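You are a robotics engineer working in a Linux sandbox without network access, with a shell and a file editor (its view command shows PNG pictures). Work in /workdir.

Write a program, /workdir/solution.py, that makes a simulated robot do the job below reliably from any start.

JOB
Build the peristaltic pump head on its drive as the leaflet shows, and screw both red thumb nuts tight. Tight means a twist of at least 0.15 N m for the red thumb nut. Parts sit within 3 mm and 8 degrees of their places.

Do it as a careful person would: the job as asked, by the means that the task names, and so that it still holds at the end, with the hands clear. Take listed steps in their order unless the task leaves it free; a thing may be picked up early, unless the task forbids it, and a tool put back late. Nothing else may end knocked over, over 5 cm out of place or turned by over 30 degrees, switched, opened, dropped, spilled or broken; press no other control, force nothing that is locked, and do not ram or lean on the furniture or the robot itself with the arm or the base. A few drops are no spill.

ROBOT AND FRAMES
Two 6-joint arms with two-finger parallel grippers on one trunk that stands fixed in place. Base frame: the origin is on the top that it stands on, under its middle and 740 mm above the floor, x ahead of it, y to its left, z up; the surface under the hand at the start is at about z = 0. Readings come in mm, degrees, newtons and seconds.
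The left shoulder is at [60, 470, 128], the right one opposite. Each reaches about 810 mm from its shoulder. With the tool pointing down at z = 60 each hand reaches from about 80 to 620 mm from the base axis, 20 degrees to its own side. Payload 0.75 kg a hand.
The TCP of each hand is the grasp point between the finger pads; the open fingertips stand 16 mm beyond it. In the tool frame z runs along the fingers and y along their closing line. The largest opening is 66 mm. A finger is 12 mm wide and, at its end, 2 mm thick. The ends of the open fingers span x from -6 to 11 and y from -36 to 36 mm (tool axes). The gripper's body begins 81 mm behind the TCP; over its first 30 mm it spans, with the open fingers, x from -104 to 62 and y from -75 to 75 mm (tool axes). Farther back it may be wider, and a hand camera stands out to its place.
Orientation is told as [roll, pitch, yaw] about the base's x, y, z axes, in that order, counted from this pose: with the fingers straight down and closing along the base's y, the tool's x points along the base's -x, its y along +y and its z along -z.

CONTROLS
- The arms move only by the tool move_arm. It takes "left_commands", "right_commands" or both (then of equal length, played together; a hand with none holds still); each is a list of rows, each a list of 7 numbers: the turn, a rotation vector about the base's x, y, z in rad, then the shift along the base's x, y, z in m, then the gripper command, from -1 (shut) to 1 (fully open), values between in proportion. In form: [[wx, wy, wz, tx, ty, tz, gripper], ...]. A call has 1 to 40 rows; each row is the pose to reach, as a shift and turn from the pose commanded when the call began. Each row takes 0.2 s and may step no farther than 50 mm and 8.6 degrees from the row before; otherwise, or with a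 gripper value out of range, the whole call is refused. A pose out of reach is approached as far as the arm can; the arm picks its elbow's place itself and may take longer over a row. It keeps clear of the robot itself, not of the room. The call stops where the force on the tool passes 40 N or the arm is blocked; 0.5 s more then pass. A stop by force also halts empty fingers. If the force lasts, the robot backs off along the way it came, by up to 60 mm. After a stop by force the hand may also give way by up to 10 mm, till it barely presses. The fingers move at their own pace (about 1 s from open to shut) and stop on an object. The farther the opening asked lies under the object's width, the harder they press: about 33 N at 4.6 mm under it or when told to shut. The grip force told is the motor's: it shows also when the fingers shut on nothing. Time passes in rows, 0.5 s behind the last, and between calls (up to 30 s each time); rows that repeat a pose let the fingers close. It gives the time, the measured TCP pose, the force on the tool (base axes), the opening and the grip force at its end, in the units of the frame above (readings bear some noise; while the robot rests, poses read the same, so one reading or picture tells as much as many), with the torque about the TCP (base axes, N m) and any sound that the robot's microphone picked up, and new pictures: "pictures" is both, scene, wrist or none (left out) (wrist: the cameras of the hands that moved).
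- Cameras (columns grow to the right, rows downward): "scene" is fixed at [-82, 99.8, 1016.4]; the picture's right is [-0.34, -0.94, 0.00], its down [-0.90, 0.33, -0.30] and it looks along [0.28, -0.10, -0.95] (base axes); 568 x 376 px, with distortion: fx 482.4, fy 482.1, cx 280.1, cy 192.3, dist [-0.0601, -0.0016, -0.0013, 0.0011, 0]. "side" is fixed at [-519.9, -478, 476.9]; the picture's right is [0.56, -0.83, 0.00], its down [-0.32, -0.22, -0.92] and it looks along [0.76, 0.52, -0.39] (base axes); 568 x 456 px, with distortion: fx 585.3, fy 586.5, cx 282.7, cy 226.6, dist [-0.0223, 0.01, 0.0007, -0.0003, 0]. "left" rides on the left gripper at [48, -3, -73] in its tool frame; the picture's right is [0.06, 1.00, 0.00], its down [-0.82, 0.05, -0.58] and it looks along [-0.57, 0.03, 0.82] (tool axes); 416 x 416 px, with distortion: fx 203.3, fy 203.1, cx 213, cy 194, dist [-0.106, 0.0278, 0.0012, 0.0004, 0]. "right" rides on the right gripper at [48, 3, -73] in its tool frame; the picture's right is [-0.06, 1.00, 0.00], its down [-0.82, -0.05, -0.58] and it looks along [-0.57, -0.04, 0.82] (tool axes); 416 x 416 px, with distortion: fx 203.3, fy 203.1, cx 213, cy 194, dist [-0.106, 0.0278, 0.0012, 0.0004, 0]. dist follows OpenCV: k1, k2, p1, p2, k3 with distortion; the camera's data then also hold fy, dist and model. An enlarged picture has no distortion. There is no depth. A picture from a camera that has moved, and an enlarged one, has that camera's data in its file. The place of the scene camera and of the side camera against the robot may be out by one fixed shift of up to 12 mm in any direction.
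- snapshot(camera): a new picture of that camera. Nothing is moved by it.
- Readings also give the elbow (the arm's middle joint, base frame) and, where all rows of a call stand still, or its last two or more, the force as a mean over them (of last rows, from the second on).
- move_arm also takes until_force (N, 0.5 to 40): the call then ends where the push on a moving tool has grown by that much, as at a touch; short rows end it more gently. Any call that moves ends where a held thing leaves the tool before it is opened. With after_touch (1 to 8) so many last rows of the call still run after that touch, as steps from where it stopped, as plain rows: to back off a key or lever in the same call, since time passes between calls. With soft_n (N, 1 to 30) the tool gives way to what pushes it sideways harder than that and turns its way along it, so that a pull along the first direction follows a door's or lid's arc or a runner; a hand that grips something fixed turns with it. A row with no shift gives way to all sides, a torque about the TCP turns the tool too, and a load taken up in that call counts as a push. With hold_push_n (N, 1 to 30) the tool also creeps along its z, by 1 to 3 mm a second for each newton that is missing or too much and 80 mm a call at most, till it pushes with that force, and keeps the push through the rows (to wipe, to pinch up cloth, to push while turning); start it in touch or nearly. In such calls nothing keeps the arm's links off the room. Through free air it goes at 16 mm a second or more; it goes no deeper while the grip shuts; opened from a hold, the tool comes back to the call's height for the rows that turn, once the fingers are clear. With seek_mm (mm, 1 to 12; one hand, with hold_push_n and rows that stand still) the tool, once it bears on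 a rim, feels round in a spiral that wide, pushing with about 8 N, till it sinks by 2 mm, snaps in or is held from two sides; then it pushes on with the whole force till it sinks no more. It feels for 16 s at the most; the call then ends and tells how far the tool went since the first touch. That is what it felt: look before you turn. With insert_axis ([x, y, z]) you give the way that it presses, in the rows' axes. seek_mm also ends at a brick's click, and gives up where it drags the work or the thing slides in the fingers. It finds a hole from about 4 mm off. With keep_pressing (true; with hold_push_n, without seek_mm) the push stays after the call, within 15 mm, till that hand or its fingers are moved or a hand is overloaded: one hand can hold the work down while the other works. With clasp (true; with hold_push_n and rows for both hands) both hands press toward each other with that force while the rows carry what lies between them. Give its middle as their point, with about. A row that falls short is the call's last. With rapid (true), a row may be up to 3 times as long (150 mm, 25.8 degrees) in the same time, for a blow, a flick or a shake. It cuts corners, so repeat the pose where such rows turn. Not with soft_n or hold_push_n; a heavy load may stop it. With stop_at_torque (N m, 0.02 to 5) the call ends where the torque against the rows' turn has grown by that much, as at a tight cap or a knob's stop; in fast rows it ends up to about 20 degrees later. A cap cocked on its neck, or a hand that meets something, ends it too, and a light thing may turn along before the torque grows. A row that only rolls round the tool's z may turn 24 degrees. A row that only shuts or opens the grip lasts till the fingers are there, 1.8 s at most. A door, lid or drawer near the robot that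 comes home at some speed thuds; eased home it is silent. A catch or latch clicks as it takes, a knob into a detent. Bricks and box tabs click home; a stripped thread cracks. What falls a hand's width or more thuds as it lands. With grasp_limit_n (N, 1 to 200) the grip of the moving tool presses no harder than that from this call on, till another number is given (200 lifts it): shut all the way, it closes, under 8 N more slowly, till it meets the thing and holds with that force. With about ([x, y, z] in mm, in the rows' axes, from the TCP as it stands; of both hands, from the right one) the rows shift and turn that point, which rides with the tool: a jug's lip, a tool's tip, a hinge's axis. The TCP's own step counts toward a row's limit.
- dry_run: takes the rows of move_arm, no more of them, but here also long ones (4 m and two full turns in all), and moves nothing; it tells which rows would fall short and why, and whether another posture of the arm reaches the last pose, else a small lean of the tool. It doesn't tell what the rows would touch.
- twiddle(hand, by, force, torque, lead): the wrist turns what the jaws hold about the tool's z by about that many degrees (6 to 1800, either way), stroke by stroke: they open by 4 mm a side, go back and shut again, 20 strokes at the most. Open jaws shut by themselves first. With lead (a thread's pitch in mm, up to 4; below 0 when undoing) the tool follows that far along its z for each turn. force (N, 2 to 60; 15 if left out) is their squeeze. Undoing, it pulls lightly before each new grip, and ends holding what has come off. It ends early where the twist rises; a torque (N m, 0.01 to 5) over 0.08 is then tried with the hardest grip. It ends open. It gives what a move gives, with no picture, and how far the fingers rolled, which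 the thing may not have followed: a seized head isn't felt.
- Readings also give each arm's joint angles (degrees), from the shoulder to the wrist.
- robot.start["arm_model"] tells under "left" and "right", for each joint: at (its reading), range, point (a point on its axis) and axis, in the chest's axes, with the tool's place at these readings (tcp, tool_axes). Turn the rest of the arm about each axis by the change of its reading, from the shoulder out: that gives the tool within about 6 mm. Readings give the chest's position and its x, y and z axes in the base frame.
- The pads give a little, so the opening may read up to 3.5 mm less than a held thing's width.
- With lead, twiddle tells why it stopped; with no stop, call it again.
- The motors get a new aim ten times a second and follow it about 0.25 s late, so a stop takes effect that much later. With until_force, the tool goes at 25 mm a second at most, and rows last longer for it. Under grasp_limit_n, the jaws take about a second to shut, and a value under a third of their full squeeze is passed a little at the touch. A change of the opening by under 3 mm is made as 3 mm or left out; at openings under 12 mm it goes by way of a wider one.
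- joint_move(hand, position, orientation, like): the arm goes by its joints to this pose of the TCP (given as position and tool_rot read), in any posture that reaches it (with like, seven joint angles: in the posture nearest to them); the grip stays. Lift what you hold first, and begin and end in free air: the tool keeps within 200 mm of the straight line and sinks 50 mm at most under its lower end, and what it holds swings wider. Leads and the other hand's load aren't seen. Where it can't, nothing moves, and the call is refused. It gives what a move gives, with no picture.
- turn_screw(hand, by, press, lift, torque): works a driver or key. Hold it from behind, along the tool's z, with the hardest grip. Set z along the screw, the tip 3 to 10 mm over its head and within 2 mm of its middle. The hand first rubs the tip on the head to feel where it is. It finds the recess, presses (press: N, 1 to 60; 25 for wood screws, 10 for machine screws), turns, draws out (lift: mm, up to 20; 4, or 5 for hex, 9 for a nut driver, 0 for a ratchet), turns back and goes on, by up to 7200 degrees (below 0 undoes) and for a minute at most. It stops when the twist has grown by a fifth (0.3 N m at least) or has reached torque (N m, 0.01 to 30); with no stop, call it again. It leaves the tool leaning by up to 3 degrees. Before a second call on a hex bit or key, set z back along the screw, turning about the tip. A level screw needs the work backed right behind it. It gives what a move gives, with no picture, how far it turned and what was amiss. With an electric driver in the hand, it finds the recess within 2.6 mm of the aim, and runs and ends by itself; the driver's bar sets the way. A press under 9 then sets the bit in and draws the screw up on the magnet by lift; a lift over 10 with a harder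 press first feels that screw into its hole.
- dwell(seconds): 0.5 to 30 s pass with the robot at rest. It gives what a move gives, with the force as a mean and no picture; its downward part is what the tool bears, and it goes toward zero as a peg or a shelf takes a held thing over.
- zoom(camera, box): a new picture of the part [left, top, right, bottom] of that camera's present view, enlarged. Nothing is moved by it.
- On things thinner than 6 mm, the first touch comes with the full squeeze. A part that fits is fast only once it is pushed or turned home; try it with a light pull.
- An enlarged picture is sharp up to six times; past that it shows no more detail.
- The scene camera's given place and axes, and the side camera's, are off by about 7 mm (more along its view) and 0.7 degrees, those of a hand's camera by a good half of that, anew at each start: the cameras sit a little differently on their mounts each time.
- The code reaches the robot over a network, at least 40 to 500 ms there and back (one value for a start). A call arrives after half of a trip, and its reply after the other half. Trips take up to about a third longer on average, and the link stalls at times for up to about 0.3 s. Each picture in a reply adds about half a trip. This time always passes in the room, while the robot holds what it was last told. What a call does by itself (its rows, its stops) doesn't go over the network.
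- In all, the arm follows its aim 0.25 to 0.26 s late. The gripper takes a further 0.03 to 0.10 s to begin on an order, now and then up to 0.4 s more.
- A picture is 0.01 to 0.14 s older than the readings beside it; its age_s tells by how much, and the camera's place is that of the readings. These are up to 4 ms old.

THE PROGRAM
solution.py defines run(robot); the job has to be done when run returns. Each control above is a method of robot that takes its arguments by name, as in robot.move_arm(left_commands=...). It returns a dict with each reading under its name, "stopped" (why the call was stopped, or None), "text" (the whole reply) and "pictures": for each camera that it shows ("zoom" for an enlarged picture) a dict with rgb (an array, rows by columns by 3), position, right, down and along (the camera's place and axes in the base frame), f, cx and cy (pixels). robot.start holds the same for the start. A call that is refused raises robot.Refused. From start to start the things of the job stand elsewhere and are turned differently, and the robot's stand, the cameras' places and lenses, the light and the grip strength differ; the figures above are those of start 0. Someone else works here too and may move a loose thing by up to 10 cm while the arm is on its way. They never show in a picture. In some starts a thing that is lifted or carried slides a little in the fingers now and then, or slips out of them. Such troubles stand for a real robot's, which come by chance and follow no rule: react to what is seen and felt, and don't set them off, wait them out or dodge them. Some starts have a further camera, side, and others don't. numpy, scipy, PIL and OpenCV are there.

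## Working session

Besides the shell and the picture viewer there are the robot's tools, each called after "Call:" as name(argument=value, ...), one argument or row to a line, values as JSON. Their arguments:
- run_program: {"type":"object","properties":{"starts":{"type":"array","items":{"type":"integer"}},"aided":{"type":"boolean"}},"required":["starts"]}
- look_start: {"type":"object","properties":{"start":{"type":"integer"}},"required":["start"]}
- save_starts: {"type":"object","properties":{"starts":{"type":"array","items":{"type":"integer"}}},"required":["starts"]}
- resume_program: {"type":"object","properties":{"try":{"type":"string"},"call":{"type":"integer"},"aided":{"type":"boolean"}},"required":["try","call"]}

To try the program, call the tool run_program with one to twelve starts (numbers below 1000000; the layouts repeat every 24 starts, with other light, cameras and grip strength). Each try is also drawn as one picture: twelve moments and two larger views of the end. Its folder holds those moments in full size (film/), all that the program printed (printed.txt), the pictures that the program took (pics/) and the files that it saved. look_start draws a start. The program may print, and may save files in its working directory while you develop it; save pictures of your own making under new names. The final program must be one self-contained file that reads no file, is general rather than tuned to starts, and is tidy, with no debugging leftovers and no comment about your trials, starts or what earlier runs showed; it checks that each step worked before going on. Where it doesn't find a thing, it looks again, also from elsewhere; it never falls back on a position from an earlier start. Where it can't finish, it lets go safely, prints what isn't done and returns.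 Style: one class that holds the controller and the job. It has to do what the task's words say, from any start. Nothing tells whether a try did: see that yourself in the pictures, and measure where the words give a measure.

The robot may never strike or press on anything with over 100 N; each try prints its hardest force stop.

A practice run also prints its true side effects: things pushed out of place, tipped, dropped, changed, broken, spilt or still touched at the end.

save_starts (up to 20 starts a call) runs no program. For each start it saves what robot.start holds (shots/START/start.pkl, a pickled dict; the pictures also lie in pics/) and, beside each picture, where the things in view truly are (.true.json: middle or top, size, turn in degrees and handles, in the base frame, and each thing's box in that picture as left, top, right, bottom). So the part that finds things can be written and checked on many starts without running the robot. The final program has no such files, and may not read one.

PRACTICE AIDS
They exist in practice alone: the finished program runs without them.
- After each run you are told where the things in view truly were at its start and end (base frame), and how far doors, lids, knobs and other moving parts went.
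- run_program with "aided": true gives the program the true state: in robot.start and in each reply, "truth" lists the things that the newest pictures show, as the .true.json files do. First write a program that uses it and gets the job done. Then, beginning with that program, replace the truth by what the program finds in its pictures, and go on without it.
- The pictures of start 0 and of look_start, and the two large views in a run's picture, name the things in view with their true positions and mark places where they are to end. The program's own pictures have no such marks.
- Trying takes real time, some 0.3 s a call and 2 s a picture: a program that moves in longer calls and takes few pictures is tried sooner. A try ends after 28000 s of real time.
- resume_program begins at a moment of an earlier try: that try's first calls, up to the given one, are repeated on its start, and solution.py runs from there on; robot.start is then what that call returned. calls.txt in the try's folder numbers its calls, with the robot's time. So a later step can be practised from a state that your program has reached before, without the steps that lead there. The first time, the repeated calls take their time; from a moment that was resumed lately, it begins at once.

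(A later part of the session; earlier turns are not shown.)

View /tmp/m.png

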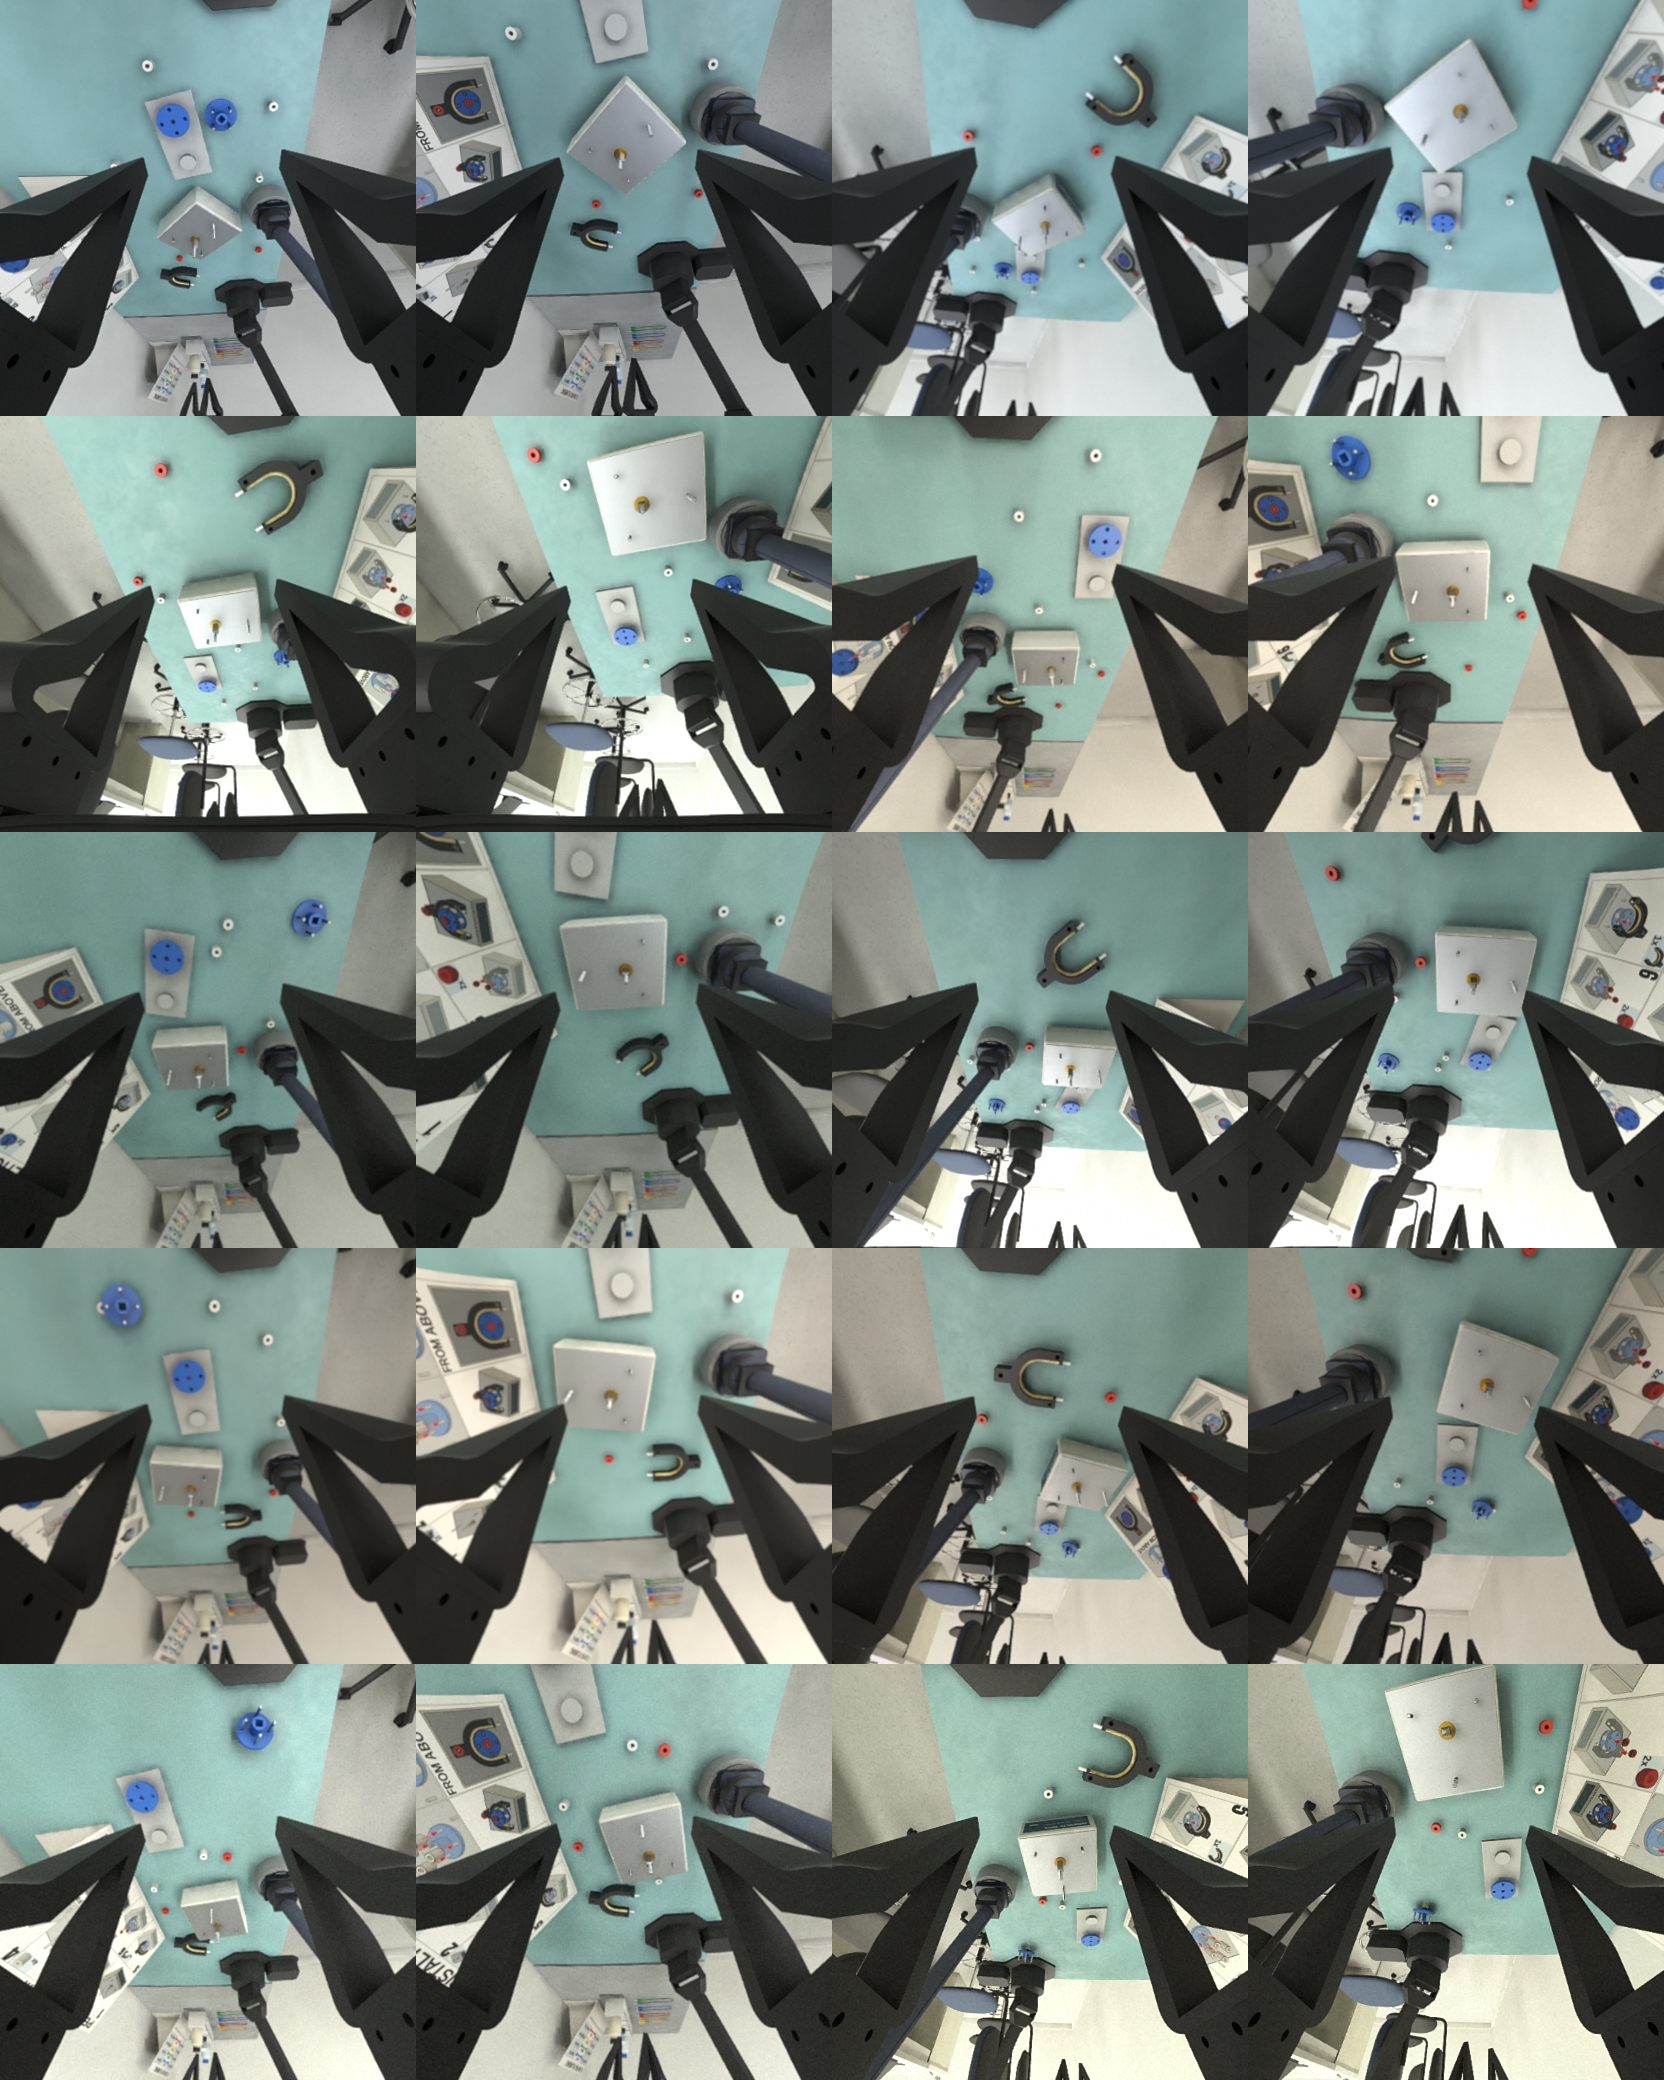

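```bash
cd /workdir && ls && cat build.sh && wc -l src/* && cat src/0_head.py src/a_vision.py
```

```text
__pycache__
build.sh
devextra.py
devlib.py
devtail.py
exp.py
fing.pkl
g1.py
g2.py
g3.py
g4.py
g5.py
g6.py
g7.py
geo.py
h1.py
h10.py
h2.py
h3.py
h4.py
h5.py
h6.py
h7.py
h8.py
h9.py
kin.py
lay.py
lib.py
mont.py
obs6.pkl
pics
plot.py
runs
shots
solution.py
src
start0
t1.py
t2.py
t3.py
#!/bin/bash
# usage: build.sh [tail files]
cd /workdir; cat src/*.py "$@" > solution.py; python3 -m py_compile solution.py && wc -l solution.py
   14 src/0_head.py
  360 src/a_vision.py
  105 src/b_parts.py
  167 src/c_arms.py
   56 src/m_control.py
  702 total
"""Builds the peristaltic pump head on its drive and tightens both thumb nuts."""

from functools import lru_cache
from types import SimpleNamespace

import cv2
import numpy as np
from scipy.ndimage import gaussian_filter1d
from scipy.optimize import least_squares
from scipy.spatial.transform import Rotation

UP = np.array([0.0, 0.0, 1.0])


# ---------------------------------------------------------------- frames and cameras

def frame(rot=None, pos=(0.0, 0.0, 0.0)):
    """A 4 x 4 pose from a rotation matrix and a position."""
    pose = np.eye(4)
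    if rot is not None:
        pose[:3, :3] = rot
    pose[:3, 3] = pos
    return pose


def turn(vector):
    return cv2.Rodrigues(np.array(vector, float))[0]


def turn_of(rot):
    return Rotation.from_matrix(rot).as_rotvec()


def about_z(degrees):
    return turn([0.0, 0.0, np.radians(degrees)])


def inverse(pose):
    return frame(pose[:3, :3].T, -pose[:3, :3].T @ pose[:3, 3])


def carry(pose, points):
    return np.asarray(points, float) @ pose[:3, :3].T + pose[:3, 3]


def yaw_of(pose):
    return np.degrees(np.arctan2(pose[1, 0] - pose[0, 1], pose[0, 0] + pose[1, 1]))


def tilt_of(pose):
    return np.degrees(np.arccos(np.clip(pose[2, 2], -1.0, 1.0)))


def wrap(angle, period=360.0):
    return (angle + period / 2) % period - period / 2


def unit(vector):
    vector = np.asarray(vector, float)
    return vector / (np.linalg.norm(vector, axis=-1, keepdims=True) + 1e-12)


def cross(a, b):
    return np.array([a[1] * b[2] - a[2] * b[1], a[2] * b[0] - a[0] * b[2], a[0] * b[1] - a[1] * b[0]])


def swing_between(start, end):
    """The shortest turn from one direction to another."""
    axis = cross(start, end)
    return unit(axis) * np.arctan2(np.linalg.norm(axis), np.dot(start, end))


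def gap(start, end):
    """The shift and the turn from one pose to another."""
    return np.concatenate([end[:3, 3] - start[:3, 3], turn_of(end[:3, :3] @ start[:3, :3].T)])


def view_of(picture):
    """A picture with its lens data and its camera's pose (columns: right, down, along)."""
    axes = np.column_stack([picture["right"], picture["down"], picture["along"]])
    left, _, right = np.linalg.svd(axes)
    dist = picture.get("dist")
    return SimpleNamespace(
        rgb=np.asarray(picture["rgb"]), pose=frame(left @ right, picture["position"]),
        focal=np.array([picture["f"], picture.get("fy") or picture["f"]], float),
        centre=np.array([picture["cx"], picture["cy"]], float),
        dist=np.zeros(5) if dist is None else np.asarray(dist, float), screens=[])


def project(view, points):
    """Pixels of points; those behind or far beside the camera land far outside the picture."""
    local = (np.asarray(points, float) - view.pose[:3, 3]) @ view.pose[:3, :3]
    depth = np.maximum(local[..., 2], 1e-3)
    x, y = np.clip(local[..., 0] / depth, -3, 3), np.clip(local[..., 1] / depth, -3, 3)
    k1, k2, p1, p2, k3 = view.dist
    r2 = np.minimum(x * x + y * y, 2.5)
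    radial = 1 + r2 * (k1 + r2 * (k2 + r2 * k3))
    bent = np.stack([x * radial + 2 * p1 * x * y + p2 * (r2 + 2 * x * x),
                     y * radial + p1 * (r2 + 2 * y * y) + 2 * p2 * x * y], axis=-1)
    return bent * view.focal + view.centre


def rays(view, pixels):
    """Unit directions of the sight lines through pixels."""
    matrix = np.array([[view.focal[0], 0, view.centre[0]], [0, view.focal[1], view.centre[1]], [0, 0, 1]])
    flat = cv2.undistortPoints(np.asarray(pixels, float).reshape(-1, 1, 2), matrix, view.dist).reshape(-1, 2)
    return unit(np.column_stack([flat, np.ones(len(flat))]) @ view.pose[:3, :3].T)


def on_level(view, pixels, height):
    """Where the sight lines through pixels meet a level plane."""
    ways = rays(view, pixels)
    return view.pose[:3, 3] + ways * ((height - view.pose[2, 3]) / np.minimum(ways[:, 2], -1e-3))[:, None]


def in_picture(view, pixels, margin=0.0):
    rows, columns = view.rgb.shape[:2]
    return ((pixels[..., 0] > margin) & (pixels[..., 0] < columns - 1 - margin)
            & (pixels[..., 1] > margin) & (pixels[..., 1] < rows - 1 - margin))


# ---------------------------------------------------------------- shapes
# A shape is a set of edge samples, each with the normals of the two faces that meet there,
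# plus the round walls whose outline depends on the viewpoint, and solids that hide things.
# An edge's tint is the colour direction in which the part stands out from its surroundings.

ANY, BLUE, RED, BRASS, DARK, LIGHT, GREY = range(7)
TINTS = np.array([[0, 0, 0], [0, -1, 1], [1, -1, 0], [1, 0, -1], [-0.3, -0.5, -0.2], [1, 0, 0], [2, -2, 0]], float)


def new_shape():
    return SimpleNamespace(edges=[], walls=[], solids=[], hollows=[])


def solid(kind, z0, z1, bottom, top=None):
    """A box (x0, x1, y0, y1), a cone (x, y, radius) or a half ring (inner, outer), which may taper."""
    return kind, z0, z1, np.array(bottom, float), None if top is None else np.subtract(top, bottom)


def add_edge(shape, points, along, normal_a, normal_b, tint, crease):
    count = len(points)
    columns = [np.broadcast_to(np.asarray(v, float), (count, 3)) for v in (points, along, normal_a, normal_b)]
    shape.edges.append(np.column_stack(columns + [np.full(count, tint), np.full(count, float(crease))]))


def add_ring(shape, centre, before, corner, after, tint, crease=False, span=(0.0, 360.0)):
    """The circular edge at one corner (r, z) of a turned profile that has its material on the left."""
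    count = int((24 if corner[0] < 6 else 56 if corner[0] < 15 else 112) * (span[1] - span[0]) / 360)
    angle = np.radians(span[0] + (np.arange(count) + 0.5) * (span[1] - span[0]) / count)
    out = np.column_stack([np.cos(angle), np.sin(angle), np.zeros(count)])
    normals = []
    for start, end in ((before, corner), (corner, after)):
        step = unit(np.subtract(end, start))
        normals.append(out * step[1] - UP * step[0])
    add_edge(shape, out * corner[0] + [centre[0], centre[1], corner[1]], np.cross(UP, out), *normals, tint, crease)


def add_line(shape, start, end, normal_a, normal_b, tint, crease=False, pitch=2.0):
    start, end = np.asarray(start, float), np.asarray(end, float)
    count = int(max(4, round(np.linalg.norm(end - start) / pitch)))
    share = ((np.arange(count) + 0.5) / count)[:, None]
    add_edge(shape, start + share * (end - start), unit(end - start), normal_a, normal_b, tint, crease)


def add_turned(shape, centre, profile, tint, creases=(), bare=()):
    """An upright turned solid; its profile (r, z) runs from the bottom outward, up and back inward."""
    for i in range(1, len(profile) - 1):
        if i not in bare:
            add_ring(shape, centre, *profile[i - 1:i + 2], tint, i in creases)
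    for (r0, z0), (r1, z1) in zip(profile, profile[1:]):
        if z1 > z0:
            shape.solids.append(solid("cone", z0, z1, (*centre, r0), None if r0 == r1 else (*centre, r1)))
            if r0 == r1 and z1 - z0 > 3:
                shape.walls.append((centre[0], centre[1], r0, z0, z1, tint))


def add_pin(shape, centre, radius, foot, top, chamfer):
    profile = [(0, foot), (radius, foot), (radius, top - chamfer), (radius - chamfer, top), (0, top)]
    add_turned(shape, centre, profile, ANY, creases=(2, 3), bare=(1,))


def add_bore(shape, centre, radius, sink, top, tint=ANY):
    """The mouth of a countersunk hole."""
    profile = [(radius + 2 * sink, top), (radius + sink, top), (radius, top - sink), (radius, top - 2 * sink)]
    add_ring(shape, centre, *profile[1:], tint, True)
    shape.hollows.append(solid("cone", top - sink, top + 1e-3, (*centre, radius), (*centre, radius + sink)))


def distance(solids, points):
    """About how far points lie outside the solids; negative inside."""
    x, y, z = points[..., 0], points[..., 1], points[..., 2]
    least = np.full(x.shape, np.inf)
    for kind, z0, z1, size, taper in solids:
        if taper is not None:
            share = np.clip((z - z0) / (z1 - z0), 0, 1)
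            size = [start + share * change if change else start for start, change in zip(size, taper)]
        if kind == "box":
            aside = np.maximum(np.maximum(size[0] - x, x - size[1]), np.maximum(size[2] - y, y - size[3]))
        elif kind == "cone":
            aside = np.hypot(x - size[0], y - size[1]) - size[2]
        else:
            radius = np.hypot(x, y)
            aside = np.maximum(np.maximum(size[0] - radius, radius - size[1]), -y)
        least = np.minimum(least, np.maximum(aside, np.maximum(z0 - z, z - z1)))
    return least


def skin(solids, pitch):
    """Points on the solids' sides, about pitch apart."""
    def spaced(start, end, length):
        return np.linspace(start, end, int(np.ceil(length / pitch)) + 1)

    points = []
    for kind, z0, z1, bottom, taper in solids:
        for z in spaced(z0, z1, z1 - z0):
            size = bottom if taper is None else bottom + taper * (z - z0) / (z1 - z0)
            if kind == "box":
                xs, ys = spaced(*size[:2], size[1] - size[0]), spaced(*size[2:], size[3] - size[2])
                points += [(x, y, z) for x in xs for y in ys if z in (z0, z1) or x in size[:2] or y in size[2:]]
            elif kind == "cone":
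                points += [(size[0] + size[2] * np.cos(a), size[1] + size[2] * np.sin(a), z)
                           for a in spaced(0, 2 * np.pi, 2 * np.pi * size[2] + pitch)[1:]]
            else:
                points += [(r * np.cos(a), r * np.sin(a), z) for r in size for a in spaced(0, np.pi, np.pi * r)]
    return np.array(points)


def finished(shape, pitch=6.0):
    """The shape with its skin and the ball that holds it."""
    shape.skin = skin(shape.solids, pitch)
    shape.middle = (shape.skin.min(0) + shape.skin.max(0)) / 2
    shape.radius = np.linalg.norm(shape.skin - shape.middle, axis=1).max()
    return shape


def body(*solids, pitch=20.0):
    shape = new_shape()
    shape.solids += solids
    return finished(shape, pitch)


def outline(shape, eye):
    """Edge samples for an eye in the shape's frame: place, direction, outward normal, tint, and which count."""
    table = np.vstack(shape.edges)
    points, along, normal_a, normal_b = (table[:, i:i + 3] for i in (0, 3, 6, 9))
    sight = unit(eye - points)
    front_a, front_b = (normal_a * sight).sum(1), (normal_b * sight).sum(1)
    contour = front_a * front_b < 0
    counts = contour | ((table[:, 13] > 0) & (front_a > 0) & (front_b > 0))
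    parts = [(points, along, normal_a + normal_b, np.where(contour, table[:, 12], ANY), counts)]
    for x, y, radius, z0, z1, tint in shape.walls:
        toward = eye[:2] - (x, y)
        spread = np.arccos(min(1.0, radius / (np.linalg.norm(toward) + 1e-9)))
        for angle in np.arctan2(toward[1], toward[0]) + np.array([spread, -spread]):
            out = np.array([np.cos(angle), np.sin(angle), 0.0])
            heights = np.linspace(z0, z1, 12)[1:-1]
            each = np.ones((10, 1))
            parts.append((out * radius + [x, y, 0] + heights[:, None] * UP, each * UP, each * out,
                          np.full(10, tint), np.full(10, spread > 0.5)))
    points, along, out, tint, counts = (np.concatenate(column) for column in zip(*parts))
    return points, along, out, tint.astype(int), counts


SIGHT_STEPS = np.concatenate([np.arange(0.7, 12, 1.0), np.arange(12, 90, 2.0)])


def self_hidden(shape, points, eye):
    if not shape.solids:
        return np.zeros(len(points), bool)
    path = points[:, None] + unit(eye - points)[:, None] * SIGHT_STEPS[SIGHT_STEPS < 2 * shape.radius, None]
    return ((distance(shape.solids, path) < -0.03) & (distance(shape.hollows, path) > 0.03)).any(1)


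def screened(points, eye, screens):
    """Which points are hidden from an eye by screens, (shape, pose, margin) each."""
    blocked = np.zeros(len(points), bool)
    ways, lengths = unit(eye - points), np.linalg.norm(eye - points, axis=1)
    for shape, pose, margin in screens:
        toward, radius = carry(pose, shape.middle) - points, shape.radius + margin
        along = (toward * ways).sum(1)
        near = ~blocked & (along > -radius) & (np.linalg.norm(toward - along[:, None] * ways, axis=1) < radius)
        if near.any():
            steps = np.clip(along[near, None] + np.arange(-radius, radius, 2.0), 0, lengths[near, None])
            path = points[near, None] + ways[near, None] * steps[..., None]
            blocked[near] = (distance(shape.solids, carry(inverse(pose), path)) < margin).any(1)
    return blocked


# ---------------------------------------------------------------- fitting shapes to pictures

def find_edges(view, pixels, normals, tints, reach):
    """Distance along each normal to the likeliest edge within reach, and that edge's strength."""
    steps = np.arange(-reach - 3, reach + 4, dtype=float)
    sideways = np.column_stack([-normals[:, 1], normals[:, 0]])
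    profile, rgb = 0.0, view.rgb.astype(np.float32)
    for shift in (-1.2, 0.0, 1.2):
        spots = (pixels[:, None] + steps[:, None] * normals[:, None] + shift * sideways[:, None]).astype(np.float32)
        profile = profile + cv2.remap(rgb, spots[..., 0], spots[..., 1], cv2.INTER_LINEAR,
                                      borderMode=cv2.BORDER_REPLICATE) / 3
    slopes = []
    for values in (np.log(profile + 14.0), profile):
        rise = -gaussian_filter1d(values, 0.9, axis=1, order=1, mode="nearest")
        tinted = np.einsum("nmc,nc->nm", rise, TINTS[tints])
        slopes.append(np.where((tints == ANY)[:, None], np.sqrt((rise ** 2).mean(2)), np.maximum(tinted, 0)))
    relative, plain = slopes
    peak = np.zeros(relative.shape, bool)
    peak[:, 3:-3] = (relative[:, 3:-3] >= relative[:, 2:-4]) & (relative[:, 3:-3] > relative[:, 4:-2])
    best = np.argmax(peak * np.sqrt(relative) * np.exp(-0.5 * (steps / (reach + 0.5)) ** 2), axis=1)
    each = np.arange(len(best))
    window = np.clip(best[:, None] + np.arange(-2, 3), 0, len(steps) - 1)
    mass = plain[each[:, None], window]
    mass = np.maximum(mass - 0.4 * mass.max(1, keepdims=True), 0) + 1e-9
    return (mass * steps[window]).sum(1) / mass.sum(1), relative[each, best] * peak[each, best]


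def match_edges(shape, pose, view, reach, screens=()):
    """Pair the shape's visible edge samples with edges in a picture, within reach (mm)."""
    eye = carry(inverse(pose), view.pose[:3, 3])
    points, along, out, tints, counts = outline(shape, eye)
    index = np.flatnonzero(counts & in_picture(view, project(view, carry(pose, points)), 5))
    index = index[~screened(carry(pose, points[index]), view.pose[:3, 3], [*screens, *view.screens])]
    index = index[~self_hidden(shape, points[index], eye)]
    if len(index) < 3:
        return None
    points, along, out, tints = points[index], along[index], out[index], tints[index]
    pixels = project(view, carry(pose, points))
    tangent = unit(project(view, carry(pose, points + 0.1 * along)) - pixels)
    normals = np.column_stack([tangent[:, 1], -tangent[:, 0]])
    normals *= np.where(((project(view, carry(pose, points + 0.1 * out)) - pixels) * normals).sum(1) < 0, -1, 1)[:, None]
    scale = view.focal[0] / np.median(np.linalg.norm(points - eye, axis=1))
    reach = int(np.clip(round(reach * scale), 2, 60))
    offsets, strength = find_edges(view, pixels, normals, tints, reach)
    return SimpleNamespace(view=view, index=index, points=points, normals=normals, reach=reach, tints=tints,
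                           spots=pixels + offsets[:, None] * normals,
                           weight=np.clip((strength - 0.008) / 0.03, 0, 1))


def misses(match, pose):
    return ((project(match.view, carry(pose, match.points)) - match.spots) * match.normals).sum(1)


def nudged(pose, step):
    return frame(turn(step[3:]) @ pose[:3, :3], pose[:3, 3] + step[:3])


def fit_shape(shape, guess, views, reaches, spread, screens=()):
    """Fit a shape's pose to pictures, narrowing the search through reaches (mm).

    spread tells how well the guess is known: mm along, then degrees about, the three axes.
    The result's share is the part of the visible outline that lies on an edge in the pictures.
    """
    pose = guess.copy()
    prior = 1 / np.concatenate([spread[:3], np.radians(spread[3:])])
    probes = np.diag([0.01] * 3 + [1e-4] * 3)
    matches, firmness = [], np.diag(prior ** 2)
    for reach in reaches:
        matches = [m for m in (match_edges(shape, pose, view, reach, screens) for view in views) if m]
        if not matches:
            return SimpleNamespace(pose=guess, share=0.0, count=0, error=np.array(spread, float), matches=[])
        for narrowing in (0.6, 0.4, 0.25, 0.2):
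            firmness, pull = np.diag(prior ** 2), -prior ** 2 * gap(guess, pose)
            for match in matches:
                miss = misses(match, pose)
                slope = np.column_stack([(misses(match, nudged(pose, p)) - miss) / p.sum() for p in probes])
                width = max(0.6, narrowing * match.reach)
                weight = match.weight / (1 + (miss / (1.5 * width)) ** 2) ** 2 / (2.5 * width) ** 2
                firmness += slope.T @ (slope * weight[:, None])
                pull -= slope.T @ (weight * miss)
            pose = nudged(pose, np.linalg.solve(firmness, pull))
    good = np.concatenate([(np.abs(misses(m, pose)) < 1.3) & (m.weight > 0.25) for m in matches])
    error = np.sqrt(np.diag(np.linalg.inv(firmness))) * np.array([1, 1, 1] + [180 / np.pi] * 3)
    return SimpleNamespace(pose=pose, share=good.mean(), count=int(good.sum()), error=error, matches=matches)
```

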